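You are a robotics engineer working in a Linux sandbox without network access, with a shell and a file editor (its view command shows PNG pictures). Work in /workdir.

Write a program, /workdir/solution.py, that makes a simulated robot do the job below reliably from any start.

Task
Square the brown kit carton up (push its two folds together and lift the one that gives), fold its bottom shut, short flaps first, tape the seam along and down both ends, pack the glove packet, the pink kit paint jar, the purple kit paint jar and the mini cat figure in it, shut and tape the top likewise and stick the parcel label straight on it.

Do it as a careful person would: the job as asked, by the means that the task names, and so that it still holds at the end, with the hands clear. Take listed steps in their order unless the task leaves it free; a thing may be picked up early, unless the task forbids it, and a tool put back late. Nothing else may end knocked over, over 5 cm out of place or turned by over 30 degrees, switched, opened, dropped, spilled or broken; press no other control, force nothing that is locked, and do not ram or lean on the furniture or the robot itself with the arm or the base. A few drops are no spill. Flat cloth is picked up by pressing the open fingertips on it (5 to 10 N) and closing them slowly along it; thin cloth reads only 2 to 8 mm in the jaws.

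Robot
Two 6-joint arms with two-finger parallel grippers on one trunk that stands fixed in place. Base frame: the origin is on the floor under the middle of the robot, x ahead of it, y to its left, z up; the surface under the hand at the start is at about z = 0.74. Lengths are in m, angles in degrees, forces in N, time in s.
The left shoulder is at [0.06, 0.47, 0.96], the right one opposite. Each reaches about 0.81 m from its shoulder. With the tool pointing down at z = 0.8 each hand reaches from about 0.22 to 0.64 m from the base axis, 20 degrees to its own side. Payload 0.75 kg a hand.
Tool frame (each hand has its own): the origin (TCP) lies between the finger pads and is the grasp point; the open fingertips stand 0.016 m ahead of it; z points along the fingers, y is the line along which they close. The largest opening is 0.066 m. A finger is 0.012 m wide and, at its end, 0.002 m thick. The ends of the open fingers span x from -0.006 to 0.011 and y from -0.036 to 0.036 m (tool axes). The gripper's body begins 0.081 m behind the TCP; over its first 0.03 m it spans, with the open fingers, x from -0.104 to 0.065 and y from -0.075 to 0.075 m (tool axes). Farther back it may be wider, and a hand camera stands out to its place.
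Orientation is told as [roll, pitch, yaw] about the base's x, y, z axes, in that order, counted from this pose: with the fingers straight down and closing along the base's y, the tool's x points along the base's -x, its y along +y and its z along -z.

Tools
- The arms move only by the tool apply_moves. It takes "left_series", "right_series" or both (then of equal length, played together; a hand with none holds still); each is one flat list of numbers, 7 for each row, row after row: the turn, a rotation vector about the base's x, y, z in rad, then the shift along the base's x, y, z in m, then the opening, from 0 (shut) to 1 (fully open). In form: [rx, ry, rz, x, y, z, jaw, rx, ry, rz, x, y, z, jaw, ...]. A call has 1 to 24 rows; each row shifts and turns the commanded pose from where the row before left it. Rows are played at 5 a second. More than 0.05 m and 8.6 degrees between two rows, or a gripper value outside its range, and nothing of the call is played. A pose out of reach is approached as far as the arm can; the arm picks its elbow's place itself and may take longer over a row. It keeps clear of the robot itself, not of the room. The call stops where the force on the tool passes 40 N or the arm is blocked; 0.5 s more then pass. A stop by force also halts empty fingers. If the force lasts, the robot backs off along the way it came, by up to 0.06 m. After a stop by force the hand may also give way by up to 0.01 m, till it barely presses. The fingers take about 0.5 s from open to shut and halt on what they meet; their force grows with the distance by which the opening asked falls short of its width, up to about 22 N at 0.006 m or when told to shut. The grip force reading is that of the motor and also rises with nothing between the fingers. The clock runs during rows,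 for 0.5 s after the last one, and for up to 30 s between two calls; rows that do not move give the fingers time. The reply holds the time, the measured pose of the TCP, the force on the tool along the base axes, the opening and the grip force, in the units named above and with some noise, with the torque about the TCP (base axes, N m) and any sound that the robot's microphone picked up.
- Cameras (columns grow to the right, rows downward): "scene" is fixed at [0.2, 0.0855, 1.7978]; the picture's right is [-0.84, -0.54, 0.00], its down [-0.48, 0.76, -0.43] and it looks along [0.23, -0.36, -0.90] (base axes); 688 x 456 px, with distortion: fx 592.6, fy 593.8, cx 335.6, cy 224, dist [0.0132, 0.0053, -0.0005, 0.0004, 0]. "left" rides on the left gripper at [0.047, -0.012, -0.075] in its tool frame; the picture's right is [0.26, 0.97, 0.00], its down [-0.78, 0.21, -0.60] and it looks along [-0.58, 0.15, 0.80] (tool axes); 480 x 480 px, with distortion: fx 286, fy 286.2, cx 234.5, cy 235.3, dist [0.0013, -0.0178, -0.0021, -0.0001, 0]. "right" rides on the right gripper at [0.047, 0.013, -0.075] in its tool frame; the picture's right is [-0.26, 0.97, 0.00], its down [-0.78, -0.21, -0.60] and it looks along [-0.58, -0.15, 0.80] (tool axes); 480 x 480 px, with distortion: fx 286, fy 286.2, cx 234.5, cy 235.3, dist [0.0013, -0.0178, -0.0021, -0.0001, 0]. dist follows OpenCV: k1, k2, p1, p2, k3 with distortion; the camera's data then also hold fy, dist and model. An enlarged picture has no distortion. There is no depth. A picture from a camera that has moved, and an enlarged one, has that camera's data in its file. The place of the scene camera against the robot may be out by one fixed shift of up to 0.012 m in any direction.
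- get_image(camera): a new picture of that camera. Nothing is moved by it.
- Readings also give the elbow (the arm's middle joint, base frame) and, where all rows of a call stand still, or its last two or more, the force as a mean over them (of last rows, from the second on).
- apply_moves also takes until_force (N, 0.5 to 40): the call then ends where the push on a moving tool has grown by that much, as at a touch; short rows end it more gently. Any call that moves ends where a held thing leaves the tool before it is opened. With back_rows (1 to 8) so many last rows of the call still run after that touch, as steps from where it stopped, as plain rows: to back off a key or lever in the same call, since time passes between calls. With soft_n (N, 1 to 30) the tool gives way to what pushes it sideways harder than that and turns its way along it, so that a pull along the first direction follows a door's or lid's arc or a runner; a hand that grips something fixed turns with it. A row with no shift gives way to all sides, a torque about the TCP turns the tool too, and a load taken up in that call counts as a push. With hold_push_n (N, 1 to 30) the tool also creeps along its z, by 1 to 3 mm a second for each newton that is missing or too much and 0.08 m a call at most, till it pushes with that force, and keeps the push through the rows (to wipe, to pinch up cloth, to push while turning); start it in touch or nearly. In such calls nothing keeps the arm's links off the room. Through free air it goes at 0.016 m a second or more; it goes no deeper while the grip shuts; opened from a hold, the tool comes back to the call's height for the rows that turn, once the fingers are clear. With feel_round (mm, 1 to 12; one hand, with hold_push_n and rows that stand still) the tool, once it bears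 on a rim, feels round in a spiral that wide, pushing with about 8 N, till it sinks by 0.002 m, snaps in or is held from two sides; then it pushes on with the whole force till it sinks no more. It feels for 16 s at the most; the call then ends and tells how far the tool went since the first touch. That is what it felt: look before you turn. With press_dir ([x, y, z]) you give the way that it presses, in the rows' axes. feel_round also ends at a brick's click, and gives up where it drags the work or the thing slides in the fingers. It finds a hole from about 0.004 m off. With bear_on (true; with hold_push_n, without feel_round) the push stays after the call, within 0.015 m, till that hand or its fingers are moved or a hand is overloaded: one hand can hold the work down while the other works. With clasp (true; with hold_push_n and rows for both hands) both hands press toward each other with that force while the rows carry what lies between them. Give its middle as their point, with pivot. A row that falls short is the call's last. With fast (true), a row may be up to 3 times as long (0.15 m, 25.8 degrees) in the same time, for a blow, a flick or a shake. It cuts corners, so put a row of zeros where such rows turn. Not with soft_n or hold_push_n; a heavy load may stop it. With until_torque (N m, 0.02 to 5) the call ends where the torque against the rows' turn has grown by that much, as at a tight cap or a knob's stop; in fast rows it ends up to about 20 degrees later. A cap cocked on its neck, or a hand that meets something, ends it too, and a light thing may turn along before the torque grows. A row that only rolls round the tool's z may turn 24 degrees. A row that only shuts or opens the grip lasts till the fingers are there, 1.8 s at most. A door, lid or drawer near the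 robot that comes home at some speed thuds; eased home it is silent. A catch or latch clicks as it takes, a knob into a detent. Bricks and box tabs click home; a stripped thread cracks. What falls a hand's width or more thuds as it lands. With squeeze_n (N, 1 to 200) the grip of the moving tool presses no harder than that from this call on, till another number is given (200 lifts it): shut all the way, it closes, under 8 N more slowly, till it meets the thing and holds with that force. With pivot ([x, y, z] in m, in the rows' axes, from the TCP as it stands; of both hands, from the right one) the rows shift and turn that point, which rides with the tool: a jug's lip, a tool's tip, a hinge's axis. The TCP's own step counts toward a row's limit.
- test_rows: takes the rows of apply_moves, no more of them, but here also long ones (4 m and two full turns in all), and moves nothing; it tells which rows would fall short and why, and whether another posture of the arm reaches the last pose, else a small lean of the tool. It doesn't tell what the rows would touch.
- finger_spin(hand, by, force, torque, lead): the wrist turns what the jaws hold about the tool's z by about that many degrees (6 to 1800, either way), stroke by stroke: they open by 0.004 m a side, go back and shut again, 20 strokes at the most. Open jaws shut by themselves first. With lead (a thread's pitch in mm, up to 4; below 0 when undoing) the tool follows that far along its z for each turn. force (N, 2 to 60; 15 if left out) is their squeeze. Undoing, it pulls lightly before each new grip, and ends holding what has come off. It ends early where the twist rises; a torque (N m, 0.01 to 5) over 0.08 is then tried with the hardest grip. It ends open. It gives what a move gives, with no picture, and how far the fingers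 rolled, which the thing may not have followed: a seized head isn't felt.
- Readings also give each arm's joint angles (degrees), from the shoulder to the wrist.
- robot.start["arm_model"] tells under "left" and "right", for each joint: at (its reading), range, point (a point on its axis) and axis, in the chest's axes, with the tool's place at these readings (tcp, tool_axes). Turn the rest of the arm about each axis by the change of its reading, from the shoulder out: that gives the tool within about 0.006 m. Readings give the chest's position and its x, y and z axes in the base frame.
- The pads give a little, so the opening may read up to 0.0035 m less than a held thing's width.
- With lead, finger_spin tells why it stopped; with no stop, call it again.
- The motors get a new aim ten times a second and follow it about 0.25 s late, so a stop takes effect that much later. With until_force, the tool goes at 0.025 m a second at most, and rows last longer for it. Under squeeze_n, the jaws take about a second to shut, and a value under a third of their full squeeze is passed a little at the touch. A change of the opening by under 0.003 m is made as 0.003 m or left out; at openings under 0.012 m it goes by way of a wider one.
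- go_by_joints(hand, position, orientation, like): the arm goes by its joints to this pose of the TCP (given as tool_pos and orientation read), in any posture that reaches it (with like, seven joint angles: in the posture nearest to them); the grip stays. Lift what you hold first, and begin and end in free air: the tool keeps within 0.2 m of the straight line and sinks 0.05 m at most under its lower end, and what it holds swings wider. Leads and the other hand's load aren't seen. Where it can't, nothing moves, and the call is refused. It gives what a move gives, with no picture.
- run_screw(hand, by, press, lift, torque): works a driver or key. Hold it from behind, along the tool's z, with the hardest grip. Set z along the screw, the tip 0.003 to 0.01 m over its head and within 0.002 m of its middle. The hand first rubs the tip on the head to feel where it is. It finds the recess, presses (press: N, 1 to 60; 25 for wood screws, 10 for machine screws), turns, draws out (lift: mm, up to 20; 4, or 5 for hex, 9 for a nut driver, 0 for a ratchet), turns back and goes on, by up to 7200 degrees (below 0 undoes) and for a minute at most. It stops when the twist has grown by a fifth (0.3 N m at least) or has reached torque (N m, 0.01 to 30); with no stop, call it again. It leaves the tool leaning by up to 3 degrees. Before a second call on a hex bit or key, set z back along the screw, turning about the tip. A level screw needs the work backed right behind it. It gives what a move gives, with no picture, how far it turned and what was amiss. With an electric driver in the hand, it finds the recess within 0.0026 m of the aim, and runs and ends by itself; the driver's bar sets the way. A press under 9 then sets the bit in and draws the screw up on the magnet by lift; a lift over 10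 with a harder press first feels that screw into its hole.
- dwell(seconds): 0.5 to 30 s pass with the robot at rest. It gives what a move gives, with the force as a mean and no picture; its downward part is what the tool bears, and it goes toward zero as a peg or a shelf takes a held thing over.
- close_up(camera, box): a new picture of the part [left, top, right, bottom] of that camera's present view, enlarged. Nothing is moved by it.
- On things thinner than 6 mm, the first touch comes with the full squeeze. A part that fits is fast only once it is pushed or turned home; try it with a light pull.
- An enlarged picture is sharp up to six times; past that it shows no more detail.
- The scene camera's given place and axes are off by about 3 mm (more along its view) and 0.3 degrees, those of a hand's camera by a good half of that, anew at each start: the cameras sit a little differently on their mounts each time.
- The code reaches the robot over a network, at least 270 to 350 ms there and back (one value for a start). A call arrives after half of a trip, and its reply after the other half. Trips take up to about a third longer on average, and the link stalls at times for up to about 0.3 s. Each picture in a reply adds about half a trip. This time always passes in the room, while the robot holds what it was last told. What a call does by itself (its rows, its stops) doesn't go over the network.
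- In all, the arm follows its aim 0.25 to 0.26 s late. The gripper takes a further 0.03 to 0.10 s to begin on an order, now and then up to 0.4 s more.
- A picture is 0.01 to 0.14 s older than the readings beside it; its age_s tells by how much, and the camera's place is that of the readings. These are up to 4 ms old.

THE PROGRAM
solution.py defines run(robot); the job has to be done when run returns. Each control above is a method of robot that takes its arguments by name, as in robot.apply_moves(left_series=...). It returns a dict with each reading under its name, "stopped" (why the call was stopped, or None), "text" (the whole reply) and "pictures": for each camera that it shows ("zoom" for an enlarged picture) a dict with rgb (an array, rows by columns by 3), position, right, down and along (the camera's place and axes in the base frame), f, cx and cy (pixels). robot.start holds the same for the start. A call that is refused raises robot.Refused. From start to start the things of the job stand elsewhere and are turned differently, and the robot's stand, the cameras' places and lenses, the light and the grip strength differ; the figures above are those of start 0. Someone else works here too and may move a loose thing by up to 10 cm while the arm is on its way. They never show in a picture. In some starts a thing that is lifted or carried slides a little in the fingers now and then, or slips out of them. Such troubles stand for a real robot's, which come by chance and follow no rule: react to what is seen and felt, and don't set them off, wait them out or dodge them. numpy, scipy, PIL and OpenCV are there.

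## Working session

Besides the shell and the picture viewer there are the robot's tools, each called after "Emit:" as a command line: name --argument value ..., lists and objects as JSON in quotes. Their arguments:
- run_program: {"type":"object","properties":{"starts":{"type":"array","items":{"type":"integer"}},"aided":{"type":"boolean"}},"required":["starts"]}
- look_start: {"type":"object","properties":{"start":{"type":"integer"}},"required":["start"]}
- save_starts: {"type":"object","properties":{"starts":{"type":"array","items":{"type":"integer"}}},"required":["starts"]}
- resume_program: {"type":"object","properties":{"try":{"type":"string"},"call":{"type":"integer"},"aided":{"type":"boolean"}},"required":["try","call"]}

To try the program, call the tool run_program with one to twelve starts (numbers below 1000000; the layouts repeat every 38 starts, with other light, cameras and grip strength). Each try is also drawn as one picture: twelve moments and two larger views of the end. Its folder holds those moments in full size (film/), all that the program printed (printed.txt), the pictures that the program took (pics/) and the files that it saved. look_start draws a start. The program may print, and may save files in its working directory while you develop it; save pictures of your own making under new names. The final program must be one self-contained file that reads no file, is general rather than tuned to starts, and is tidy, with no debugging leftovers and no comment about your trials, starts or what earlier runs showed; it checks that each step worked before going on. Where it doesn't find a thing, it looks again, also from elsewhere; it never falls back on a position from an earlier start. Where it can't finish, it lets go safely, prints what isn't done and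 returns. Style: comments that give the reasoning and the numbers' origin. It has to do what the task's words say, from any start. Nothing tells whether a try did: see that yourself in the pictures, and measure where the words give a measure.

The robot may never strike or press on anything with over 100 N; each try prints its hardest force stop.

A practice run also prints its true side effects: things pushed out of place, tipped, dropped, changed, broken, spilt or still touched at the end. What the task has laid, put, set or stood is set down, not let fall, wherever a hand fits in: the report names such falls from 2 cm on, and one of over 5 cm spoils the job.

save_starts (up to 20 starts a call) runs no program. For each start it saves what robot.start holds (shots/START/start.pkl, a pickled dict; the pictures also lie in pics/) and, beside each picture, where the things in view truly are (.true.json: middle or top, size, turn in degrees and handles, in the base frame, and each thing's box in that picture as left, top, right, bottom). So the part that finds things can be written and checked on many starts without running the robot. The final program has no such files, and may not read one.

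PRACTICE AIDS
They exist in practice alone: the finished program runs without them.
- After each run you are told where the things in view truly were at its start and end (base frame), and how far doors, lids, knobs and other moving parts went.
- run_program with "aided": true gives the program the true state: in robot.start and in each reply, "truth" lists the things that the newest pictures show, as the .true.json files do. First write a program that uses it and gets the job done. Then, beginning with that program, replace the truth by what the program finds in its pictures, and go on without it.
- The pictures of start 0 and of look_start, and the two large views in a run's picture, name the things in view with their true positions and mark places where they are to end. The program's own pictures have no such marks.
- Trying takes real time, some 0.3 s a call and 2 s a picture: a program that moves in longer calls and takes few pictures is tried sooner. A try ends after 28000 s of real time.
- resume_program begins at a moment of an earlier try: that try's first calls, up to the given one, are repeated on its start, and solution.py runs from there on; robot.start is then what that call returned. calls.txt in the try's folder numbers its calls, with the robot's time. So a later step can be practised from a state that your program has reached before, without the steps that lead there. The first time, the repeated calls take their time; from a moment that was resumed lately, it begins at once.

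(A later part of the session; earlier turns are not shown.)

```bash
cd /workdir; cat src/j_open.py src/g_fold.py
```

```text
# ---------------------------------------------------------------- squaring the carton up
# Pushed from both folds the flat carton only tilts, so its lower layer is held down. The long flap
# below juts out 3.5 mm beyond the short one above, and the left fingertip presses on that ledge.
# The right hand pushes the other fold toward the first and lifts it. The creases spring back by
# over 50 degrees, so it goes on to where they end, at 135 degrees.

LEDGE = vec(0.12, -FLAT_HALF + 0.0015, BOARD)
SWING = (8, 16, 25, 35, 46, 58, 72, 86, 100, 112, 122, 130, 138)
FLAT_POINTS = np.vstack([border(0, FLAT_LENGTH, -FLAT_HALF, FLAT_HALF, 0.01, -0.001, 0.012), rectangle(0, FLAT_LENGTH, -0.1, 0.1, 0.01, 0.06)])
FLAT_MIDDLE = vec(FLAT_LENGTH / 2, 0, 0)
FLAT_SPOTS = {'left': vec(0.02, -0.105, 0.008), 'right': vec(0.2, 0, FLAT_TOP)}
# The space that the flaps sweep, from 65 mm up and less the 8 mm that a hand is asked to keep.
SWEPT = pose((0.13, 0, 0.115)), (0.48, 2 * FLAT_HALF - 0.016, 0.1)
# The hand goes 25 mm lower than it is checked at, so the arms' platform is taken that much higher.
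PLATFORM = shifted(FURNITURE[1][0], 0.025 * Z), FURNITURE[1][1]


class Opener(Taper):
    feeder_was = gun_was = None

    def on_ledge(self, frame, lean, aside, sign, out=0.0, rise=0.0):
        """The left tool, leaning away from the upper layer, with its leading corner on the ledge."""
        way = rot(Z, -aside)
        corner = LEDGE + vec(0, -out, rise) + way @ vec(0.005 * np.sign(aside), 0.002 * cos(lean), 0.002 * sin(lean))
        return frame @ fingers(corner, way @ Y * sin(lean) - Z * cos(lean), sign * Z)

    def under_wall(self, tube, lean, aside, sign, angle, radius=0.125, along=-0.07, rise=0.0):
        """The open right tool with its lower fingertip under the wall at the fold that gives. It is
        nearly in line with the ledge, so that its push doesn't turn the carton."""
        z = tube.frame[:3, :3] @ rot(Z, aside) @ (-X * sin(lean) - Z * cos(lean))
        T = fingers(tube.on_wall(angle, radius, along) + rise * Z, z, sign * Z)
        return shifted(T, sign * T[:3, 1] * (OPENING / 2 + 0.002))

    def plan_opening(self, tube):
        """The room left by the best way for both hands, and the ways."""
        boxes, frame = self.things(), tube.frame
        pins = list(product((44, 40), (20, 0, 30, 40), (1, -1)))
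        paths = [[self.on_ledge(frame, *way, out, 0.016) for out in (0, 0.024)] for way in pins]
        room, pin = self.rate('left', paths, boxes + [(frame @ SWEPT[0], SWEPT[1]), PLATFORM], enough=0.015)
        lifts = list(product((44, 36), (0, 15, -15), (1, -1)))
        paths = [[self.under_wall(tube, *way, angle) for angle in (138, 90, 45)] + [self.under_wall(tube, *way, 0, 0.172, -0.1, 0.02)]
                 for way in lifts]
        more, lift = self.rate('right', paths, boxes + [PLATFORM], OPENING, enough=0.015) if room > 0 else (-1, None)
        # Close to its shoulder the right arm is too stiff to feel for the table.
        more = min(more, (norm((at(frame, (FLAT_LENGTH + 0.025, -0.1, 0)) - SHOULDER['right'])[:2]) - 0.2) / 3)
        return (min(room, more), pins[pin], lifts[lift]) if more > 0 else (-1, None, None)

    def swing_room(self, frame):
        """The room for the carton to swing over, and for the right fingertip on the table."""
        swept = np.vstack([FLAT_POINTS] + [np.linspace((-k, -FLAT_HALF, k), (-k, FLAT_HALF, k), 14) for k in (0.04, 0.075, 0.11)])
        return min(gap(at(frame, swept), self.things()) + 0.002, at(frame, (FLAT_LENGTH + 0.022, -0.1, 0))[0] - self.front)

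    def opening_room(self, frame):
        return min(self.plan_opening(Tube(frame))[0], self.swing_room(frame), 0.012)

    def opening_place(self):
        """The place with the most room for all that, and among equals the one with the least turn."""
        def worth(room, enough):  # the last 5 mm count most
            return min(room - enough, 0) + 6 * min(room - 0.005, 0)

        places, now = [], heading(self.box.frame[:3, 0])
        for x, y, yaw in product(np.arange(0.29, 0.385, 0.008), np.arange(-0.19, -0.07, 0.015), (now, *range(-115, -69, 6))):
            frame = standing(x, y, TABLE, yaw) @ pose(-LEDGE * vec(1, 1, 0))
            effort = 1e-4 * abs(yaw - now) + 0.002 * (yaw != now) + 0.04 * abs(y + 0.12)
            places.append((worth(self.swing_room(frame), 0.025) - effort, frame))
        best = (-0.15, self.box.frame)
        for score, frame in sorted(places, key=lambda place: -place[0]):
            if score > best[0]:
                best = max(best, (score + 2 * worth(self.plan_opening(Tube(frame))[0], 0.015), frame), key=lambda place: place[0])
        return best[1]

    def work_place(self, z):
        """The room round the carton and its place: where it is stood on its top flaps, or else where
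        it is packed. The left hand reaches in only if that is within 2 cm of the place planned."""
        x, y, yaw = (max(0.335, self.front + 0.065), -0.07, 92) if z == UPSIDE_DOWN else (max(0.315, self.front + 0.055), -0.035, 90)
        foot = border(-LENGTH / 2, LENGTH / 2, -WIDTH / 2, WIDTH / 2, TABLE + 0.03 - z, BOARD, 0.008)
        places = [standing(x - nearer, y - aside, z, yaw) for aside in (0, 0.01, 0.02) for nearer in (0, 0.012)]
        return max(((min(gap(at(K, foot), self.things()), 0.015), K) for K in places), key=lambda place: place[0])

    def plan_room(self):
        """How far the feeder has to go to the left and the gun to the right for the work on the carton."""
        places, best = self.places, (-2, None)
        for feeder, gun in sorted(product((0, 0.035, 0.07, 0.1, 0.14, 0.19), (0, 0.1)), key=sum):
            self.places = {LEAFLET: places[LEAFLET], FEEDER: places[FEEDER] @ pose(-feeder * X), GUN: shifted(places[GUN], -gun * Y)}
            room, effort = min(self.work_place(z)[0] for z in (UPSIDE_DOWN, UPRIGHT)) - 0.008, 0.014 * (feeder + gun)
            if room - effort > best[0]:
                best = max(best, (min(self.opening_room(self.opening_place()), room) - effort, (feeder, gun)))
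        self.places = places
        return best[1]

    def push_feeder(self, goal, within):
        """Pushes the feeder along its x till it is level with the goal. The open fingers meet it
        at two points, 4 cm over the table, so that it neither turns nor tips."""
        name = FEEDER if FEEDER in self.places else EMPTY
        for _ in range(4):
            frame = self.places[name]
            far = at(inv(frame), goal[:3, 3])[0]
            if abs(far) < within:
                return
            side, way = 'right' if far < 0 else 'left', np.sign(far) * X

            def path(lean, aside, sign):
                z = rot(Z, aside) @ way * sin(lean) - Z * cos(lean)
                T = fingers(vec(0, 0.0265, -0.035) - way * (SIZES[name][0] / 2 + 0.004), z, sign * np.cross(z, way))
                return [frame @ shifted(T, along * way + rise * Z) for along, rise in ((-0.025, 0.06), (-0.025, 0), (abs(far), 0))]

            options = product((25, 35, 45), (0, 25, -25, 50, -50), (1, -1))
            above, first, last = path(*self.best(side, path, options, self.around([name]), OPENING))
            self.travel(side, above, self.around(), OPENING)
            if self.check_place(None, name) is not None:
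                self.settle(side)
                self.move({side: first}, speed=0.08)
                # The stretched arm yields by 35 mm under the 5 N that it takes.
                self.trace({side: [between(first, last, min(k / 8, 1)) for k in range(1, 12)]}, 0.045, 0.03)
                self.places[name] = frame @ pose(way * ((self.arms[side].tcp - first)[:3, 3] @ frame[:3, :3] @ way - 0.025))
                self.move({side: [between(first, last, 0.2), between(above, last, 0.2)]}, speed=0.06)
            self.go_home(side)
            self.check_place(None, name)
        raise Trouble('the label feeder cannot be pushed aside')

    def make_room(self):
        feeder, gun = self.plan_room()
        start = self.places[FEEDER]
        swept = start @ pose(-feeder / 2 * X) @ MIDDLES[FEEDER], np.add(SIZES[FEEDER], feeder * X)
        self.clear_table([swept] if feeder else [])
        if feeder:
            self.feeder_was = start
            self.push_feeder(start @ pose(-feeder * X), 0.01)
        if gun:
            self.park_gun()

    def park_gun(self):
        if self.gun_was is None and self.places[GUN][1, 3] > -0.58:
            self.gun_was = self.places[GUN]
            self.move_gun(shifted(self.gun_was, -0.1 * Y))

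    def put_back(self):
        """What was moved aside has to end within 5 cm of its place. The feeder stops a little
        short, which leaves the carton room."""
        if self.feeder_was is not None:
            self.push_feeder(self.feeder_was @ pose(-0.012 * X), 0.028)
        if self.gun_was is not None or self.gun_home is not None:
            self.move_gun(self.gun_home if self.gun_was is None else self.gun_was)

    def bring_flat(self, goal):
        """One hand can only shift the flat carton. It is turned by both, at a place where the
        left one reaches it."""
        start, things = self.box.frame, self.things()
        unturned = shifted(start, at(goal, FLAT_MIDDLE) - at(start, FLAT_MIDDLE))

        def merit(turning):
            stations = [start, *turning, goal]
            points = np.vstack([at(between(A, B, k / 5), FLAT_POINTS) for A, B in zip(stations, stations[1:]) for k in range(1, 6)])
            reach = max(norm((at(K, FLAT_SPOTS['left']) - SHOULDER['left'])[:2]) for K in turning)
            room = min(gap(points, things), points[:, 0].min() - self.front + 0.08, 0.02)  # it may overhang a little
            room = min(room, min(at(K, spot)[0] for K in turning for spot in FLAT_SPOTS.values()) - 0.225)  # the arms' platform
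            way = sum(norm((B - A)[:3, 3]) + 0.2 * (A is not B) for A, B in zip(stations, stations[1:]))
            return room - 3 * max(reach - LEFT_REACH - 0.005, 0) - 0.01 * way

        def pull(goal):
            self.slide({'right': FLAT_SPOTS['right']}, goal, rise)

        rise, self.box.angle = WIDTH * sin(self.box.angle - 2), 2  # the fingers press it flat again
        if abs(wrap(heading(goal[:3, 0]) - heading(start[:3, 0]))) < 1:
            return pull(goal)
        offsets = [vec(x, y, 0) for x, y in product(np.arange(-0.15, 0.151, 0.025), repeat=2)]
        first, second = max(((A, B) for offset in offsets for A in (start, shifted(unturned, offset))
                             for B in (goal, shifted(goal, offset))), key=merit)
        if first is not start:
            return pull(first)
        self.slide(FLAT_SPOTS, second, rise)

    def feel_table(self, side, T, width):
        """By how much higher than at T the fingertip meets the table; it ends 8 mm above it."""
        self.travel(side, shifted(T, 0.035 * Z), self.around(), width)
        self.move({side: shifted(T, 0.006 * Z)})
        self.settle(side)
        error = self.lower([side], 4, 0.035) - T[2, 3]
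        self.move({side: shifted(T, (error + 0.008) * Z)})
        return error

    def pin_ledge(self, way, height):
        """Comes in at that height over the lower flap till the upper one stops it, and presses down
        there. Gives how far over the ledge the fingertip then stands: it is 3.5 mm lower on the
        table and 7.5 mm higher on the upper flap."""
        frame = self.box.frame
        error = self.feel_table('left', self.on_ledge(frame, *way, 0.024, -BOARD), 0)
        place = lambda out, rise: self.on_ledge(frame, *way, out, rise + error)
        self.trace({'left': [place(out, height) for out in (0.02, 0.017, 0.014, 0.011, 0.008, 0.005, 0.001, -0.004, -0.008)]}, 0.012)
        self.shift('left', -Z * (height + 0.017), speed=0.03)
        _, pushed, miss = (self.left.tcp - place(0, 0))[:3, 3] @ frame[:3, :3]
        self.box.frame = frame @ pose(max(pushed - 0.003, 0) * Y)
        # It takes about 8 N to keep the carton from sliding away from the other hand.
        self.shift('left', -Z * np.clip(0.021 - self.left.lag[2], 0, 0.012), speed=0.03)
        return miss

    def lift_fold(self, way, error):
        """The fingertip doesn't fit under the fold at first and only takes it by its edge, from
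        which it would slip later on. So it lifts twice, the second time from farther beneath."""
        place = lambda angle, radius, along, rise=0.0: self.under_wall(self.box, *way, angle, radius, along, rise + error)
        self.trace({'right': [place(0, radius, -0.1, 0.003) for radius in (0.172, 0.167, 0.162)]}, 0.012)
        extra = (self.right.goal - place(0, 0.162, -0.1, 0.003))[:3, 3]
        path = [place(0, 0.142, -0.1, 0.003)] + [place(angle, 0.139, -0.1) for angle in (4, 10, 20, 32, 45)]
        if not self.move({'right': [shifted(T, extra) for T in path]}, speed=0.04, rest=12):
            return
        self.move({'right': [place(angle, 0.15, -0.1) for angle in (32, 20, 8)] + [place(6, 0.16, -0.07)]}, speed=0.06)
        self.trace({'right': [place(angle, 0.125, -0.07) for angle in SWING]}, most=0.008)
        self.call('dwell', seconds=4)
        self.box.angle = 88
        self.move({'right': [place(angle, 0.125, -0.07) for angle in (122, 105, 88, 72, 60)]}, speed=0.07)

    def square_up(self):
        height, goal, slides = 0.0025, None, 0

        def step():
            nonlocal height, goal, slides
            room = self.opening_room(self.box.frame)
            if room < 0.012:
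                goal = self.opening_place() if goal is None else goal
                # The longer it takes to get the carton there, the less room will do.
                if room < max(self.opening_room(goal) - 0.002 - 0.001 * slides, 0.001):
                    slides += 1
                    return self.bring_flat(goal)
            _, pin, lift = self.plan_opening(self.box)
            error = self.feel_table('right', self.under_wall(self.box, *lift, 0, 0.175, -0.1), OPENING)
            miss = self.pin_ledge(pin, height)
            if -0.002 < miss < 0.003:
                self.lift_fold(lift, error)
            else:
                height = np.clip(height - 0.0015 * np.sign(miss), -0.001, 0.006)
            self.back_off('right')
            self.back_off('left', by=0.06)

        self.insist(step, lambda: self.box.angle > 70, 'the carton does not open', 18)

    def stand_up(self, goal):
        """Takes the upper bottom flap and stands the carton on its top flaps. The hand holds on."""
        tube, self.box = self.box, self.box.as_box()
        centre = pose(-HEIGHT / 2 * Z)
        raised = [pose((*K[:2, 3], 0.93), K[:3, :3]) for K in (self.box.frame @ centre, goal @ centre)]
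        stations = [between(*raised, k / 4) @ inv(centre) for k in range(5)] + [shifted(goal, 0.012 * Z)]
        try:
            self.pinch('right', 'left', stations, (-24, -30))
        except Trouble:
            self.box = tube
            raise
        self.drag(['right'], stations)
        self.lower(['right'])
        self.box.frame = shifted(goal, self.right.lag * (1, 1, 0))


# ---------------------------------------------------------------- folding
# A crease springs back by up to 58 degrees. A short flap therefore stays shut only if it has
# been pressed far into the carton; the long ones can't be, and are held until they are taped.

LONG = {'left': 'left', 'right': 'right'}  # which hand takes which flap
SHORT = {'left': 'near', 'right': 'far'}
PINCH = 0.044  # how far from its crease a flap is held
# Spots on the top at which the carton is slid: in the corners, where two walls bear, or near the
# edges of long flaps that stand half open.
CORNER_SPOTS, EDGE_SPOTS = ([vec(sx * x, sy * y, BOARD) for sx in (1, -1) for sy in (1, -1)] for x, y in ((0.095, 0.06), (0.097, 0.03)))
LEFT_REACH = 0.61  # from the left shoulder, with the fingertip pointing down


class Folder(Watcher):
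    def insist(self, step, done, fault, tries=3, **swings):
        """Does a step until the carton is seen to be as wanted. If the step breaks off, the hands
        let go, and it begins anew from what is then seen."""
        for _ in range(tries):
            if done():
                return
            try:
                step()
            except Trouble as trouble:
                self.report(f'Trying again, as {trouble}.')
                self.withdraw()
            self.find_box(**swings)
        if not done():
            raise Trouble(fault)

    def report(self, text):
        print(text)

    def withdraw(self):
        """Frees the empty hands from the carton, and puts the gun back."""
        for side, arm in self.arms.items():
            if not len(arm.load) and norm(arm.goal - self.homes[side]) > 0.001:
                self.let_go(side)

    def pinch(self, side, name, later=(), leans=(0, 12, -12, 24, -24, 34, -34, 44, -44), beside=None):
        """Takes a flap from above, in a way that allows the carton these later poses."""
        hinge = self.box.hinge(name, self.box.flaps[name])

        def path(lean, tilt, sign):
            T = hinge @ pose((0, BOARD / 2, PINCH), rot(X, -tilt)) @ fingers(0 * X, tan(lean) * X - Z, sign * Y)
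            return [shifted(T, 0.05 * hinge[:3, 2]), T] + [K @ inv(self.box.frame) @ T for K in self.way_through(later)]

        # The carton moves with the hand, so only the first two poses have to keep clear of it.
        reached = lambda way: self.rate(side, [path(*way)], self.things(), beside=[self.homes[OTHER[side]]])[0] > 0.004
        groups = [filter(reached, product(leans, [tilt], (1, -1))) for tilt in (0, 12)]
        way = self.prefer(side, lambda *way: path(*way)[:2], groups, self.around([name]), 0.04, beside)
        above, T = path(*way)[:2]
        self.travel(side, above, self.around(), 0.04)
        self.settle(side)
        self.move({side: T}, speed=0.08)
        self.grip(side, 0, rest=2, squeeze_n=200)
        self.box.frame = shifted(self.box.frame, -PINCH * sin(way[1]) * hinge[:3, 1] * (1, 1, 0))  # tilted pads tilt the flap
        self.check_pinch(side)

    def check_pinch(self, side):
        if not 0.0015 < self.arms[side].width < 0.007:
            raise Trouble(f'the {side} hand does not hold the flap')

    def let_go(self, *sides):
        self.play({}, jaws=dict.fromkeys(sides, 0.04), rest=1)
        self.back_off(*sides, by=0.06, astride=True)

    def way_through(self, stations):
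        return [between(A, B, k / 3) for A, B in zip([self.box.frame, *stations], stations) for k in range(1, 4)]

    def drag(self, sides, stations):
        """Slides the carton through these poses by the flaps that are pinched."""
        frames = self.way_through(stations)
        holds = {side: inv(self.box.frame) @ self.arms[side].goal for side in sides}
        self.move({side: [K @ hold for K in frames] for side, hold in holds.items()}, speed=0.07, turn=25)
        self.box.frame = frames[-1]
        for side in sides:
            self.check_pinch(side)

    def slide(self, spots, goal, rise=0.0):
        """Slides the carton to the goal under fingertips that press on these spots of its top, which
        may stand higher by rise. Only their ends grip well, so they lean by 18 degrees at the most.
        A hand that works alone is open, as the carton would swivel under a single point."""
        frames, width = [between(self.box.frame, goal, k / 6) for k in range(7)], OPENING * (len(spots) == 1)
        middle, rise, paths = at(frames[3], np.mean(list(spots.values()), 0)), rise + 0.03, {}
        for side, spot in spots.items():
            tips = np.array([at(K, spot) for K in frames])
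            outward = unit((tips[3] - SHOULDER[side]) * (1, 1, 0))
            path = lambda lean, turn, rise=0: [fingers(tip + rise * Z, outward * sin(lean) - Z * cos(lean), rot(Z, turn) @ outward) for tip in tips]
            # The hand is widest toward its -x, which is kept away from the other hand.
            ways = [way for way in product((0, 10, 18), range(0, 360, 30)) for T in path(*way)[:1]
                    if T[:3, 0] @ (middle - tips[3]) > -1e-6 and abs(T[2, 1]) * width < 1e-6]
            beside = [shifted(T, rise * Z) for T in paths['left'][2:5]] if paths else [self.homes[OTHER[side]]]
            paths[side] = path(*self.best(side, lambda *way: path(*way, rise)[::3], ways, self.things(), width, beside))
        for side, path in paths.items():
            self.travel(side, shifted(path[0], rise * Z), self.around(), width)
        self.settle(*spots)
        self.move({side: shifted(path[0], 0.006 * Z) for side, path in paths.items()}, speed=0.08)
        self.lower(spots, 4.5, 0.03)
        paths = {side: [shifted(T, Z * (self.arms[side].goal - path[0])[2, 3]) for T in path[1:]] for side, path in paths.items()}
        self.move(paths, speed=0.05, turn=20)
        # The arms trail their aim, and the pads give by 3 mm.
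        beyond = {side: 0.003 * unit((path[-1] - path[-2])[:3, 3] + 1e-9) - self.arms[side].lag * vec(1, 1, 0) for side, path in paths.items()}
        self.move({side: shifted(path[-1], beyond[side]) for side, path in paths.items()}, speed=0.05)
        self.move({side: shifted(path[-1], (0.015 + rise) * Z) for side, path in paths.items()}, speed=0.08)
        self.box.frame = goal

    def slide_box(self, goal):
        """Slides the standing carton to the goal, but turns it only as far as the left hand can follow."""
        start, turn = self.box.frame, np.degrees(norm(turn_between(self.box.frame, goal)))
        spots, rise = (CORNER_SPOTS, 0) if min(self.box.flaps[name] for name in LONG) > 75 else (EDGE_SPOTS, 0.04)

        def leg(spot, share):
            end = pose(goal[:3, 3], between(start, goal, share)[:3, :3])
            reach = max(norm((at(between(start, end, k / 3), spot) - SHOULDER['left'])[:2]) for k in range(4))
            return share * turn - 5000 * max(reach - LEFT_REACH, 0) - 10 * reach, spot, end

        shares = np.linspace(0, min(100 / (turn + 1e-9), 1), 21)
        _, spot, end = max((leg(spot, share) for spot in spots for share in shares), key=lambda leg: leg[0])
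        self.slide({'left': spot, 'right': spot * (-1, -1, 1)}, end, rise)

    def off_place(self, goal):
        """How far the carton's corners are from where they should be."""
        corners = CORNERS * (LENGTH, WIDTH, 0)
        return np.linalg.norm(at(self.box.frame, corners) - at(goal, corners), axis=1).max()

    def place_box(self, *stations, within=0.025):
        """With an upright short flap in either hand the carton follows exactly, also when it is
        full. Once they are folded, one hand takes it by a long flap, and after that it is slid."""
        def step():
            if max(self.box.flaps[name] for name in LONG) > 30:
                return self.slide_box(stations[-1])
            hands = SHORT if max(self.box.flaps[name] for name in SHORT.values()) < 30 else {'right': 'right'}
            if 'left' not in hands and self.box.flaps['right'] < -30:  # the right hand can't get outside that
                hands = {'left': 'left'}
            way = stations if self.off_place(stations[-1]) > 0.08 else stations[-1:]
            for side, name in hands.items():
                self.pinch(side, name, way)
            self.drag(hands, way)
            self.let_go(*hands)

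        self.insist(step, lambda: self.off_place(stations[-1]) < within, 'the carton cannot be brought to its place', 7)

    def plan_stroke(self, side, name, angles, radius, leans, along=0 * X, inside=False, leeway=0.0, beside=None, upright=False):
        """The poses in which shut fingers turn a flap through these angles, after one that is clear of it.

        A fingertip doesn't slide on the board, so it follows the arc of one point of the flap.
        leans gives how far the finger leans outward at the first and at the last angle."""
        axes, out = self.box.frame[:3, :3], SIDES[name][0]

        def poses(more, aside, turn, over, some=angles[::3] + angles[-1:]):
            path = []
            for angle in some:
                share = np.clip((angle - angles[0]) / (angles[-1] - angles[0]) * 1.4 - 0.4, 0, 1)
                lean = leans[0] + more + share * (leans[1] - leans[0] - more)
                # A flap that hangs outward meets the finger's flank, 25 degrees off its axis, with its
                # edge. That has to slide up the flank, or its friction lifts the carton.
                flank = 0 if inside else max(25 - lean - angle, 0)
                edge = (FLAP - radius) * (1 - 0.25 * sin(flank))
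                tip = self.box.on_flap(name, angle, FLAP - edge * cos(flank), np.cross(out, Z) @ along + leeway * np.tanh(over),
                                       -BOARD if inside else edge * sin(flank))
                down = Z + out * tan(lean) + np.cross(out, Z) * tan(aside)
                path.append(fingers(tip, -axes @ down, axes @ rot(Z, turn) @ X))
            offs = [(0, -0.02, 0.035), (0, -0.02, 0)] if inside else [(0, 0.03, 0)]
            return [shifted(path[0], self.box.hinge(name, max(angles[0], 0))[:3, :3] @ off) for off in offs] + path

        options = product((0, 10), (0, 8, -8) if upright else (0, 15, -15, 30, -30, 40, -40), range(0, 360, 45), [0])
        boxes = self.around(LONG if name in LONG else [name])
        return poses(*self.best(side, poses, options, boxes, 0, beside, (0, 0 if upright else 4, 10, 0.3)), angles)

    def bend(self, strokes, holder=None):
        for side, stroke in strokes.items():
            self.travel(side, stroke[0], self.around(), 0)
        self.settle(*strokes)
        paths = {side: stroke[1:] + stroke[-1:] for side, stroke in strokes.items()}
        # The arm that holds an upright flap is pushed off its aim by up to 35 mm; with one that hangs, by half that.
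        if not holder:
            self.trace(paths)
        elif not self.trace({**paths, holder: [self.arms[holder].tcp] * len(stroke)}, give_up=0.03 if self.box.flaps[holder] < -20 else 0.045):
            raise Trouble('the carton gives way instead of its flap')

    def unbend(self, strokes, flaps, seconds=8):
        """Holds the flaps till their creases have set, and lets them spring back against the fingers."""
        self.call('dwell', seconds=seconds)
        for side, name in flaps.items():
            _, out, up = at(inv(self.box.hinge(name, 0)) @ self.arms[side].tcp, (0.003, 0, 0.016))
            angle = wrap(heading([up, -out]) + np.degrees(BOARD / np.hypot(out, up)) - 30) + 30
            self.box.flaps[name] = np.sign(angle) * (abs(angle) - 17) / 1.445  # measured on these creases
        self.move({side: stroke[:-1][-5:][::-2] for side, stroke in strokes.items()}, speed=0.08)
        self.back_off(*strokes, by=0.02)

    def fold(self, side, name, *how, **more):
        strokes = {side: self.plan_stroke(side, name, *how, **more)}
        self.bend(strokes)
        self.unbend(strokes, {side: name})

    def fold_short(self, side, name, last, along=0 * X):
        # The finger leans outward to clear the upright flap's edge, and ends upright inside.
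        first = min(self.box.flaps[name] - 5, 60)
        angles = [angle for angle in (0, 15, 30, 42, 54, 64, 72, 80, 88, 100, 115, 130, 142, last) if angle > first - 8]
        self.fold(side, name, angles, 0.046, (15, -8), along, leeway=0.03 - 0.6 * norm(along))

    def fold_long(self):
        """The carton is too light to stay put. So the left hand holds its flap while the right one
        folds its own, and that fingertip, upright, then keeps the carton down for the left hand."""
        strokes = {}
        for side, radius, lean, along in (('left', 0.055, 32, 0.03), ('right', 0.052, 10, 0.003)):
            first = self.box.flaps[side] - 2
            angles = list(np.linspace(first, 90, max(int((90 - first) / 14), 2) + 2))
            strokes[side] = self.plan_stroke(side, side, angles, radius, (25 - min(first, 0) / 3, lean), along * X,
                                             beside=strokes.get('left', [self.homes['right']])[-3:], upright=side == 'right')
        holder = 'left' if max(self.box.flaps[name] for name in LONG) < 30 else None
        if holder:
            self.pinch('left', 'left', beside=strokes['right'])
            # A flap that hangs outward is pushed upward at first, which tips the carton unless
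            # the crease of the other one bears against that.
            angle = self.box.flaps['left']
            brace = [self.box.hinge('left', angle + more) @ inv(self.box.hinge('left', angle)) @ self.left.goal for more in (0, 10, 20, 30)]
            if angle < -35 and self.rate('left', [brace], self.things(), beside=strokes['right'])[0] > 0.003:
                self.move({'left': brace}, speed=0.05, turn=20)
        self.bend({'right': strokes['right']}, holder)
        self.lower(['right'], 5, 0.012)
        self.box.flaps['right'] = 90
        if holder:
            self.let_go('left')
        self.bend({'left': strokes['left']})
        # The fingers go back no farther than the flaps follow, lest they hook the edges.
        for side, seconds in (('left', 8), ('right', 0.5)):
            self.unbend({side: strokes[side][-4:]}, {side: side}, seconds)

    def splay(self):
        """The hand is wider than the carton, so the long flaps have to hang outward. Both hands
        pull against each other."""
        strokes = {}
        for side in HANDS:
            strokes[side] = self.plan_stroke(side, side, [0, -20, -40, -60, -80, -98], 0.06, (15, 20), inside=True, beside=strokes.get('left'))
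        self.bend(strokes)
        self.unbend(strokes, LONG)
```

```bash
cd /workdir; cat dev/lib.py; cat dev/ed.py; cat dev/ov.sh; sed -n 1,180p src/x_dev.py
```

```text
import glob as _g
for _f in sorted(_g.glob('/workdir/src/[a-x]_*.py')): exec(compile(open(_f).read(),_f,'exec'))
np.set_printoptions(precision=3,suppress=True,linewidth=170)
exec(open('/workdir/dev/data.py').read())
def sub(f,a,b,n=1):
    s=open(f).read(); assert a in s,(f,a); open(f,'w').write(s.replace(a,b) if n==0 else s.replace(a,b,n))
def cut(f,a,b,new):
    s=open(f).read(); i=s.index(a); j=s.index(b,i) if b else len(s); open(f,'w').write(s[:i]+new+s[j:])
A,B,C,D,E,F,G,H,I,J,K,X_='src/a_geom.py src/b_motion.py src/c_vision.py src/d_carton.py src/e_eyes.py src/f_sight.py src/g_fold.py src/h_pack.py src/i_tape.py src/j_open.py src/k_job.py src/x_dev.py'.split()
for d in runs/$1_start*; do echo "== $(basename $d) $(tail -1 $d/cks.txt)"; grep -E 'TROUBLE|ERROR|RETRY|!!|AGAIN|LABEL|WRONG|pushed|carry|ROOM' $d/log.txt | cut -c1-${2:-200}; done
import pickle,warnings,base64,itertools,zlib,sys,traceback
TOPCLASS=[c for c in list(globals().values()) if isinstance(c,type) and issubclass(c,Body)][-1]
warnings.simplefilter('ignore')
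V=vec; P=itertools.product
def r3(v,n=3): return np.round(np.asarray(v,float),n).tolist() if n else np.round(v).astype(int).tolist()
def mm(v): return r3(np.asarray(v)*1e3,0)
def log(*a):
    with open('log.txt','a') as f: print(*a,file=f)
def freeze(o):
    n=type(o).__name__
    if n=='View': return ('@',n,dict(K=o.K,given=o.given,T=o.T,free=np.ones(o.free.shape,np.uint8),side=None))
    if n in ('Arm','Tube','Box'): return ('@',n,freeze(o.__dict__))
    return {k:freeze(v) for k,v in o.items()} if isinstance(o,dict) else o
def thaw(o):
    if isinstance(o,tuple) and len(o)==3 and isinstance(o[0],str) and o[0]=='@':
        n=object.__new__(globals()[o[1]]); n.__dict__.update(thaw(o[2])); return n
    return {k:thaw(v) for k,v in o.items()} if isinstance(o,dict) else o
def true_tube(T):
    """T: name -> truth entry. The flat frame (6 dof) and the angle."""
    g=lambda k:T.get('brown kit carton '+k); W=[g(w+' wall')['now'] if w!='back' else 180-g('back wall')['now'] for w in ('left','right','back') if g(w+' wall')]
    if not W: return None
    a=np.mean(W); u=V(cos(a),0,sin(a)); n=V(-sin(a),0,cos(a)); M={'front':V(0.11,0,BOARD),'back':V(0.11,0,BOARD)+0.15*u,'left':V(0,0,BOARD)+0.075*u,'right':V(0.22,0,BOARD)+0.075*u}
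    O={'back':Z,'left':n,'right':-n}; A=[];B=[]
    for w,p in M.items():
        h=0.051 if w in ('front','back') else 0.047
        for end,s in (('top',1),('bottom',-1)):
            t=g(f'{w} {end} flap')
            if t: A.append(p+s*h*Y); B.append(t['pivot'])
        t=g(w+' wall')
        if t: A.append(p+O[w]*BOARD/2); B.append(t['centre'])
    if 'brown kit carton' in T: A.append(M['front']-Z*BOARD/2); B.append(T['brown kit carton']['centre'])
    if len(A)<4: return None
    A,B=np.array(A),np.array(B); R=Rotation.align_vectors(B-B.mean(0),A-A.mean(0))[0].as_matrix()
    return Tube(pose(B.mean(0)-R@A.mean(0),R),a)
def true_box(T,like,gauge):
    t=true_tube(T)
    if t is None: return None
    t.frame=gauge@t.frame
    if isinstance(like,Tube): return t
    b=t.as_box(); end='bottom'
    if b.frame[2,2]<0: b.frame=b.frame@pose((0,0,-HEIGHT),rot(Y,180)); b.skew=-b.skew; end='top'
    if b.frame[:3,0]@like.frame[:3,0]<0: b.frame=b.frame@pose(R=rot(Z,180))
    b.flaps=dict(like.flaps); b.seen=[]
    for w in ('front','back','left','right'):
        f=T.get(f'brown kit carton {w} {end} flap')
        if f: k=min(SIDES,key=lambda k:norm(b.hinge(k,0)[:3,3]-at(gauge,f['pivot']))); b.flaps[k]=f['now']; b.seen.append(k)
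    return b
def show(b):
    if b is None: return 'none'
    K=b.frame; s=f"{mm(K[:3,3])} h{heading(K[:3,0]):.1f}"+(f" tilt{np.degrees(np.arccos(min(K[2,2],1))):.0f}" if K[2,2]<0.9995 else '')
    return s+(f" a{b.angle:.1f}" if isinstance(b,Tube) else f" sk{b.skew:.1f} "+' '.join(f"{k[0]}{v:.0f}{'' if k in getattr(b,'seen',SIDES) else '?'}" for k,v in b.flaps.items()))
class Bot(TOPCLASS):
    cheat=False; verbose=False
    def __init__(s,robot,states=()):
        st=[x for x in states if abs(x['t']-robot.start['t'])<0.02] or ([min(states,key=lambda x:np.abs(x['arms']['left'][2]['q']-np.delete(robot.start['left_joint angles'],2)).sum())] if states and robot.start['t']>0 else [])
        if st:
            s.__dict__.update(thaw(st[0])); s.robot=robot; s.left,s.right=s.arms['left'],s.arms['right']; log('resumed',s.n); s.__dict__.setdefault('homes',{h:s.choose_home(h) for h in HANDS})
        else:
            s.n=0; s.t=0; s.truth={}; s.now={}; s.gauge=np.eye(4); s.done=[]; s.tag=''; TOPCLASS.__init__(s,robot); s.note(robot.start)
    def ck(s,name):
        pickle.dump(freeze({k:v for k,v in s.__dict__.items() if k not in ('robot','left','right','last','verbose','cheat','overview')}),open(f'ck_{name}.pkl','wb')); open('cks.txt','a').write(f'{name} {s.n} {s.t:.0f}\n')
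    def note(s,r):
        if r.get('truth') and r.get('pictures'):
            s.now={}
            for t in r['truth']: s.now[t['name']+('2' if t['name'] in s.now else '')]=t
            s.truth.update(s.now)
        elif r.get('truth'):
            s.now={}
            for t in r['truth']: s.now[t['name']+('2' if t['name'] in s.now else '')]=t
    def call(s,name,**k):
        r=TOPCLASS.call(s,name,**k); s.n+=1; s.t=r.get('t',s.t); s.note(r); s.last=r
        extra=[l for l in r['text'].split('\n') if l and not l.startswith(('left_','right_','chest','t:','taken')) and 'joints allow' not in l and 'of its own' not in l and 'so far' not in l and ('heard' not in l or 'thud' in l) and l!=r['stopped']]
        if extra or r['stopped']: log(s.n,'!!',re.sub(r'stopped in|: the force on the tool passed its limit|\(the readings.*stop\)|; the commanded pose.*|hand|, approached as far as the arm can','',f"{r['stopped'] or ''} {extra or ''}"),s.where())
        for c,p in (r.get('pictures') or {}).items():
            p=dict(p,rgb=cv2.imencode('.png',np.asarray(p['rgb'],np.uint8))[1])
            pickle.dump(dict(pic=p,cam=k.get('camera'),state=freeze({k:v for k,v in s.__dict__.items() if k in ('arms','box','places','gauge','front','left_edge','overhead_fix','mounts','mount_fix','homes')}),truth=r.get('truth'),tag=s.where()),open(f'shot_{s.n:04d}.pkl','wb'))
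        return r
    def where(s):
        return '>'.join(dict.fromkeys(f.name for f in traceback.extract_stack() if hasattr(TOPCLASS,f.name) and f.name not in ('call','play','move','swing','look','look_down','find_box','best')))
    def tb(s): return true_box(s.now,s.box,s.gauge)
    def say(s,tag='',hands=HANDS):
        log(s.n,tag,*[f"{h[0].upper()}{mm(s.arms[h].lag)}w{s.arms[h].width*1e3:.1f}" for h in hands],show(s.tb()))
    def rate(s,*a,**k): s.found=TOPCLASS.rate(s,*a,**k); return s.found
    def best(s,side,make,*a,**k):
        o=TOPCLASS.best(s,side,make,*a,**k); s.rate(side,[make(*o)],*a[1:4])
        if s.verbose==1 or s.found[0]<0.004: log(s.n,'best',s.where(),side,[r3(x,2) if np.ndim(x)<2 else '.' for x in o],mm(s.found[0]))
        return o
    def trace(s,*a,**k):
        s.tr=True; r=TOPCLASS.trace(s,*a,**k); s.tr=False; return r
    def move(s,*a,**k):
        r=TOPCLASS.move(s,*a,**k)
        print(s.n,s.where(),*[f"{h[0].upper()}{mm(s.arms[h].lag)}w{s.arms[h].width*1e3:.1f}" for h in HANDS],show(s.tb()) if s.box else '',file=open('moves.txt','a'))
        return r
    def survey(s):
        TOPCLASS.survey(s); s.call('get_image',camera='scene'); t=true_tube(s.now)
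        if t: s.gauge=s.box.frame@inv(standing(*t.frame[:2,3],TABLE,heading(t.frame[:3,0])))
        log('flat',show(s.box),'gauge',mm(at(s.gauge,(0.4,-0.1,TABLE))-V(0.4,-0.1,TABLE)),f'{heading(s.gauge[:3,0]):.1f} edges {s.front:.3f} {s.left_edge:.3f}',*[f'{n[:4]}{s.off(n)}' for n in s.places if n!=LEAFLET])
    def true_place(s,name,like=None):
        like=s.places[name] if like is None else like
        key={PACKET:'glove packet',CAT:'mini cat figure',FEEDER:'parcel label',EMPTY:'none',GUN:'red tape gun'}.get(name,'jar')
        L=[s.gauge@pose(t['centre'],rot(Z,t['yaw']))@pose((0.0365,0.009,0) if name==GUN else (0,0,0)) for k,t in s.now.items() if key in k and 'centre' in t]
        return min(L,key=lambda K:norm((K-like)[:3,3])) if L else None
    def off(s,name):
        K=s.true_place(name)
        return '?' if K is None else mm((s.places[name]-K)[:2,3])+([] if 'jar' in name else [round(wrap(heading(s.places[name][:3,0])-heading(K[:3,0]),180))])
    def check_place(s,side,name):
        r=TOPCLASS.check_place(s,side,name); (r is None or s.verbose==1 or name in (GUN,FEEDER) and max(np.abs(s.off(name)) if s.off(name)!='?' else [0])>3) and log(s.n,'check',name[:4],None if r is None else 'ok',s.off(name)); return r
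    def find_again(s,name):
        TOPCLASS.find_again(s,name); log(s.n,'AGAIN',name,mm(s.places[name][:3,3]),s.off(name))
    def carry(s,side,name,plan,*a):
        r=TOPCLASS.carry(s,side,name,plan,*a); (not r or s.verbose==1) and log(s.n,'carry',side,name[:4],r,mm(plan[2][:3,3]),'lean',round(np.degrees(np.arccos(min(1,-plan[0][2,2]))))); return r
    def report(s,t): log(s.n,'RETRY',t,traceback.format_exc().count('') and '>'.join(f.name for f in traceback.extract_tb(sys.exc_info()[2])[1:]))
    def find_box(s,**k):
        K=s.box.frame; est=dict(getattr(s.box,'flaps',{}))
        try: TOPCLASS.find_box(s,**k)
        finally:
            t=s.tb(); b=s.box; e=''
            if t:
                m=FLAT_MIDDLE if isinstance(b,Tube) else 0*X; d=(at(b.frame,m)-at(t.frame,m))[:2]; h=wrap(heading(b.frame[:3,0])-heading(t.frame[:3,0]))
                if norm(d)>0.003 or abs(h)>1.2: e+=f' ERR{mm(d)},{h:.1f}'
                e+=''.join(f' {n[0]}~{b.flaps[n]:.0f}' for n in est if abs(b.flaps[n]-t.flaps[n])>5)+(f' a~{b.angle:.0f}' if not est and abs(b.angle-t.angle)>5 else '')
                d=(t.frame-K)[:2,3]; h=wrap(heading(t.frame[:3,0])-heading(K[:3,0]))
                if norm(d)>0.008 or abs(h)>3: e+=f' moved{mm(d)},{h:.0f}'
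            log(s.n,s.where().replace('>insist','').split('>')[-1][:9],re.sub(r', (7[34].|91.|84.)\]',']',show(t)+e).replace(', ',','))
    def unbend(s,st,fl,*a):
        t=s.tb(); TOPCLASS.unbend(s,st,fl,*a)
        if s.verbose==1: log(s.n,'unbend',*[f'{n} est {abs(s.box.flaps[n])*1.445+17:.0f} true {t.flaps[n] if t else 0:.0f}' for n in fl.values()])
    def plan_room(s): r=TOPCLASS.plan_room(s); any(r) and log(s.n,'ROOM',r); return r
    def push_feeder(s,g,w): n=FEEDER if FEEDER in s.places else EMPTY; a=s.places[n]; TOPCLASS.push_feeder(s,g,w); a is not s.places[n] and log(s.n,'pushed',mm(at(inv(g),s.places[n][:3,3])),round(heading((inv(g)@s.places[n])[:3,0])))
    def pin_ledge(s,w,h): r=TOPCLASS.pin_ledge(s,w,h); log(s.n,'pin',*w,f'h{h*1e3:.1f} miss {r*1e3:.1f} e{s.err*1e3:.0f}',mm(s.left.lag)); return r
    def feel_table(s,*a): s.err=TOPCLASS.feel_table(s,*a); return s.err
    def true_gun(s):
        t=s.now.get('red tape gun'); N=s.right.tcp@inv(GUN_HOLD)
        if not t: return None
        c,h=at(s.gauge,t['centre']),at(s.gauge,t['handles'][0])
        f=lambda p:np.r_[(N[:3,:3]@spin(p)@V(-.0936,-.0176,0)-(h-c))*1e3,np.degrees(np.arccos((N[:3,:3]@spin(p))[2,2]))-t['tilt'],p*0.01]
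        p=least_squares(f,np.ones(3)*.1).x; R=N[:3,:3]@spin(p); s.inhand=p
        return pose(c+R@V(.0365,.009,0),R)
    def gunsay(s,tag='',face=None,file='log.txt'):
        log=lambda *a:print(*a,file=open(file,'a'))
        G=s.true_gun(); b=s.tb()
        if G is None or b is None: return log(s.n,tag,'?')
        N=s.right.tcp@inv(GUN_HOLD); p=at(inv(b.frame),at(G,ROLLER))
        if face: p=V((p-face[0])@face[1],p[1],(p-face[0])@face[2])
        log(s.n,tag,mm(p),'in hand',r3(s.inhand,0),mm(at(inv(N),at(G,ROLLER))-ROLLER),'box',mm(at(inv(s.box.frame),b.frame[:3,3])))
    def sight_gun(s):
        TOPCLASS.sight_gun(s); G=s.true_gun(); log(s.n,f'sight droop {-np.degrees(turn_between(GUN_HOLD,s.hold))[1]:.1f}','' if G is None else f'true {s.inhand[1]:.1f}')
    def roll(s,face,along,slope,off):
        r=TOPCLASS.roll(s,face,along,slope,off); k='F' if face is END else 'S'
        if isinstance(s.verbose,str) and k in s.verbose: s.gunsay(f'{k} {along*1e3:.0f} {off*1e3:.0f} {r or ""}',face)
        s.gunsay(f'{k} {along*1e3:.0f} {off*1e3:.0f} {r or ""}',face,'rolls.txt')
        s.tag+=(' '+k if off>0.01 and s.tag[-1:]!=k else '')+''.join(f" {'' if x=='rip' else x}{along*1e3:.0f}" for x in r)
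        if r and off<0.01 and 'red tape gun' in s.now and s.tb(): G=s.true_gun(); s.lat=getattr(s,'lat',[])+[(at(inv(s.tb().frame),at(G,ROLLER))[1]*1e3,s.inhand[2])]
        return r
    def seam_taped(s): r=TOPCLASS.seam_taped(s); t=s.tb(); t and r!=(t.flaps['left']>80) and log(s.n,'TAPE CHECK WRONG',r); return r
    def travel(s,side,T,boxes,width=None):
        q=s.arms[side].joints_for(T,0.005); c=1 if q is None else s.room(side,boxes,width).clearance(q)
        c<0.003 and log(s.n,'tight travel',s.where(),side,mm(c)); return TOPCLASS.travel(s,side,T,boxes,width)
    def tape(s):
        s.tag=''; s.lat=[]
        try: return TOPCLASS.tape(s)
        finally: log(s.n,'tape',re.sub(r'(?<=\d) (?=-?\d)',',',s.tag),*(['| lat,rot',r3(np.min(s.lat,0),0),r3(np.max(s.lat,0),0)] if s.lat else []))
    def pack(s): TOPCLASS.pack(s); s.go_home(*HANDS); s.look_down(s.box.frame[:3,3],0.15); s.inbox()
    def stick_label(s):
        TOPCLASS.stick_label(s); t=s.now.get('parcel label'); K=s.tb().frame; log(s.n,'LABEL',t and (mm(at(inv(K)@s.gauge,t['centre'])),round(wrap(t['yaw']+heading(s.gauge[:3,0])-heading(K[:3,0])+90,180)-90*0),t['tilt']))
    def find_label(s,v,pat,near):
        r=TOPCLASS.find_label(s,v,pat,near); t=s.now.get('parcel label'); K=s.box.frame
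        log(s.n,f'label seen {r[0]:.2f}',mm(at(inv(K),r[1][:3,3])),round(wrap(heading((inv(K)@r[1])[:3,0])+90,180),1),'true',t and (mm(at(inv(K)@s.gauge,t['centre'])),round(wrap(t['yaw']+heading(s.gauge[:3,0])-heading(K[:3,0])+90,180)),t['tilt']),s.label_hold,'box',s.tb() and mm(at(inv(K),s.tb().frame[:3,3]))); return r
    def seal_bottom(s): s.seal()
    def seal_top(s): s.seal()
    def inbox(s):
        log(s.n,'in box',[(k[:5],mm(at(inv(s.box.frame)@s.gauge,V(*t['centre']))),round(wrap(t['yaw']-heading(s.box.frame[:3,0]),180)),t['tilt']) for k,t in s.now.items() if ('jar' in k or 'cat' in k or 'glove' in k) and 'centre' in t])
    def steps(s,*names):
        for n in names:
            if n in s.done: continue
            try: getattr(s,n)()
            except Exception as e: log('TROUBLE' if isinstance(e,Trouble) else 'ERROR',n,repr(e),'>'.join(f'{f.name}' for f in traceback.extract_tb(e.__traceback__)[1:]),'' if isinstance(e,Trouble) else traceback.extract_tb(e.__traceback__)[-1].line); s.call('get_image',camera='scene'); return False
            s.done.append(n); s.ck(n)
        return True
ALL='survey make_room square_up shut_bottom seal_bottom swivel flip fill shut_top seal_top take_label stick_label put_back'.split()
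```

```bash
cd /workdir; cat dev/data.py; grep -E "^[0-9]+ (tape |sight)" runs/128_start234/log.txt | cut -c1-250; ls runs | awk -F_ '{print $1}' | uniq -c | tail -12; df -h /workdir | tail -1
```

```text
import glob,json,os,time
def shots(run): return [pickle.load(open(f,'rb')) for f in sorted(glob.glob(f'/workdir/runs/{run}/shot_*.pkl'))]
def mont(ims,cols,w,out='/workdir/v/a.png'):
    ims=[cv2.resize(np.clip(i,0,255).astype(np.uint8),(w,int(i.shape[0]*w/i.shape[1])),interpolation=cv2.INTER_AREA) for i in ims]
    ims=[np.dstack([i]*3) if i.ndim==2 else i for i in ims]
    rows=[ims[k:k+cols] for k in range(0,len(ims),cols)]; o=[]
    for r in rows:
        R_=np.zeros((max(i.shape[0] for i in r),cols*w,3),np.uint8)
        for k,i in enumerate(r): R_[:i.shape[0],k*w:(k+1)*w]=i
        o.append(R_)
    cv2.imwrite(out,np.vstack(o)[...,::-1])
def load(run):
    """Eyes with the views of a survey run, the truth, the shots"""
    start=int(run.split('start')[1]); st=pickle.load(open(f'/workdir/shots/{start}/start.pkl','rb')) if start<38 else None
    class R: pass
    R.start=st; b=Eyes(R); S=shots(run); T={}
    for s in S:
        for t in s['truth'] or []: T[t['name']+(str(t['centre']) if 'jar' in t['name'] else '')]=t
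    def view(s):
        for h in HANDS: b.arms[h].q=s['q'][h]; b.arms[h].width=s['w'][h]
        v=b.view(s['pic'],s['cam'] if s['cam'] in HANDS else None); v.tag=s['tag']; return v
    return b,view,S,T
RUNS=[os.path.basename(d) for d in sorted(glob.glob('/workdir/runs/079_*'),key=lambda d:int(d.split('start')[1]))]
def calibrated(run):
    b,view,S,T=load(run); c=pickle.load(open(f'/workdir/runs/{run}/cal.pkl','rb'))
    for h in HANDS: b.arms[h].__dict__.update(c['arms'][h])
    b.__dict__.update(c['own']); F={}
    for k,t in T.items():
        if 'centre' in t and 'yaw' in t: F[k]=c['gauge']@pose(t['centre'],rot(Z,t['yaw']))
    return b,[view(s) for s in S],F
def rect(v,K,z,half,n=160,im=None):
    a=np.linspace(-half,half,n); x,y=np.meshgrid(a,-a); P_=at(K,np.stack([x,y,0*x+z],-1)); c,w=v.look_up(v.rgb if im is None else im,P_)
    return c*(0.4+0.6*(w[...,None] if c.ndim==3 else w)),w.mean()
def reload_shot(f):
    """A Bot as it was at a shot, the shot's view, and the truth"""
    s=pickle.load(open(f,'rb')); b=object.__new__(Bot); b.__dict__.update(thaw(s['state'])); b.left,b.right=b.arms['left'],b.arms['right']
    pic=dict(s['pic'],rgb=cv2.imdecode(s['pic']['rgb'],1)); b.now={}
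    for t in s['truth'] or []: b.now[t['name']+('2' if t['name'] in b.now else '')]=t
    b.tag=s['tag']; return b,b.view(pic,s['cam'] if s['cam'] in HANDS else None)
def dots(v,P_,c=(0,255,0),im=None,r=1):
    im=np.clip(v.rgb,0,255).astype(np.uint8).copy() if im is None else im
    for p in v.pixels(P_).reshape(-1,2): cv2.circle(im,tuple(int(x) for x in np.clip(np.round(p),-9,9999)),r,c,-1)
    return im
326 sight droop 3.0 true 3.8
377 tape  F -38,-24,-10,10 S -72,-63,-46,-28,-10,15,32,49,66,92 | lat,rot [-8, -1] [-2, 2]
446 sight droop 7.5 true 3.1
471 tape  F
500 sight droop 8.0 true 0.2
525 tape  F
554 sight droop 7.8 true 5.4
607 tape  F -31,-24,-3,17 S -90,-72,-54,-37,-19,7,24,41,58,75,92 | lat,rot [4, -1] [10, 4]
1067 sight droop 3.0 true 2.6
1120 tape  F -52,-52 snap-31,-31,-17,4 S -99,-81,-63,-46,-28,-10,15,32,49,66,83,100 | lat,rot [1, -1] [14, 5]
1179 sight droop 11.0 true 0.2
1204 tape  F
1235 sight droop 11.0 true 3.9
1259 tape  F
1290 sight droop 11.0 true 2.4
1314 tape  F
1343 sight droop 10.8 true 0.3
1370 tape  F
      1 115
     12 116
     12 117
     12 118
     12 119
     10 120
     12 121
     12 122
     12 123
      6 126
     12 127
     12 128
/dev/vda        252G   11G   71G  13% /
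```

```bash
cd /workdir; for d in runs/128_start*; do echo "== $d"; grep -E "^[0-9]+ (tape |sight)" $d/log.txt | cut -c1-220; done
```

```text
== runs/128_start220
== runs/128_start234
326 sight droop 3.0 true 3.8
377 tape  F -38,-24,-10,10 S -72,-63,-46,-28,-10,15,32,49,66,92 | lat,rot [-8, -1] [-2, 2]
446 sight droop 7.5 true 3.1
471 tape  F
500 sight droop 8.0 true 0.2
525 tape  F
554 sight droop 7.8 true 5.4
607 tape  F -31,-24,-3,17 S -90,-72,-54,-37,-19,7,24,41,58,75,92 | lat,rot [4, -1] [10, 4]
1067 sight droop 3.0 true 2.6
1120 tape  F -52,-52 snap-31,-31,-17,4 S -99,-81,-63,-46,-28,-10,15,32,49,66,83,100 | lat,rot [1, -1] [14, 5]
1179 sight droop 11.0 true 0.2
1204 tape  F
1235 sight droop 11.0 true 3.9
1259 tape  F
1290 sight droop 11.0 true 2.4
1314 tape  F
1343 sight droop 10.8 true 0.3
1370 tape  F
== runs/128_start237
348 sight droop 3.0 true 4.0
375 tape  F -24,-17 F | lat,rot [-9, 4] [-7, 4]
408 sight droop 3.0 true 3.5
433 tape  F -3 F | lat,rot [-4, 4] [-4, 4]
464 sight droop 3.0 true 3.7
489 tape  F
538 sight droop 3.0 true 2.9
564 tape  F 25 F snap-52 | lat,rot [4, 4] [4, 4]
== runs/128_start244
328 sight droop 7.5 true 6.4
382 tape  F -31,-24,-3,17 S -81,-63,-46,-28,-10,15,32,49,66,83,100 | lat,rot [-2, -1] [9, 3]
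456 sight droop 5.2 true 4.4
508 tape  F -31,-17,4 S -99,-90,-72,-54,-37,-19,7,24,41,58,75,92 | lat,rot [-4, -1] [5, 5]
853 sight droop 4.5 true 5.0
907 tape  F -52 snap-38,-38,-24,-3 S -99,-81,-63,-46,-28,-10,15,32,49,66,83 | lat,rot [-5, 0] [7, 4]
995 sight droop 3.3 true 3.7
1047 tape  F -52 snap-31,-31,-24,-3 S -99,-90,-72,-54,-37,-19,7,24,41,58,75,92 | lat,rot [-4, 0] [7, 5]
== runs/128_start245
== runs/128_start246
328 sight droop 5.2 true 4.8
382 tape  F -31,-24,-3 S -99,-81,-63,-46,-28,-10,7,32,49,66,83,100 | lat,rot [1, 0] [12, 3]
457 sight droop 5.5 true 4.3
508 tape  F -38,-24,-3 S -99,-90,-72,-54,-37,-19,7,24,41,58,75,92 | lat,rot [-1, -1] [7, 3]
== runs/128_start247
469 sight droop 1.5 true 3.6
522 tape  F -38,-31,-10 S -99,-81,-63,-46,-28,-10,15,32,49,66,83 | lat,rot [-6, -1] [5, 2]
593 sight droop 1.0 true 3.1
647 tape  F -38,-24,-3 S -99,-81,-72,-54,-37,-19,7,24,41,58,75 | lat,rot [-6, -1] [2, 3]
1042 sight droop 2.0 true 3.5
1089 tape  F -52,-52,-38 snap-18,-18,10 S -100 S -81,-54,-46,-28,-10,15,32,49,66,83,100 | lat,rot [-4, 0] [5, 6]
1161 sight droop 1.7 true 3.1
1215 tape  F -52 snap-38,-38,-24,-3 S -99,-81,-72,-54,-37,-19,7,24,41,58,75,92 | lat,rot [-8, -1] [-2, 3]
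== runs/128_start248
== runs/128_start249
== runs/128_start250
== runs/128_start251
362 sight droop 2.2 true 4.5
414 tape  F -38,-24,-3,17 S -81,-63,-46,-28,-10,15,24,49,66,83 | lat,rot [-4, -1] [1, 3]
482 sight droop 0.5 true 2.7
534 tape  F -31,-24,-3,17 S -81,-72,-54,-37,-19,7,24,41,58,75 | lat,rot [-3, -1] [2, 3]
908 sight droop 1.0 true 3.1
960 tape  F -52 snap-31,-31,-24,-3 S -99,-81,-63,-46,-28,-10,15,24,49,66,83,100 | lat,rot [-5, -1] [4, 4]
1028 sight droop 1.5 true 3.2
1082 tape  F -52 snap-31,-31,-24,-3 S -99,-81,-72,-46,-37,-10,7,24,41,58,75,100 | lat,rot [-7, -1] [2, 4]
== runs/128_start252grep: runs/128_start248/log.txt: No such file or directory
grep: runs/128_start249/log.txt: No such file or directory
grep: runs/128_start250/log.txt: No such file or directory
grep: runs/128_start252/log.txt: No such file or directory
```

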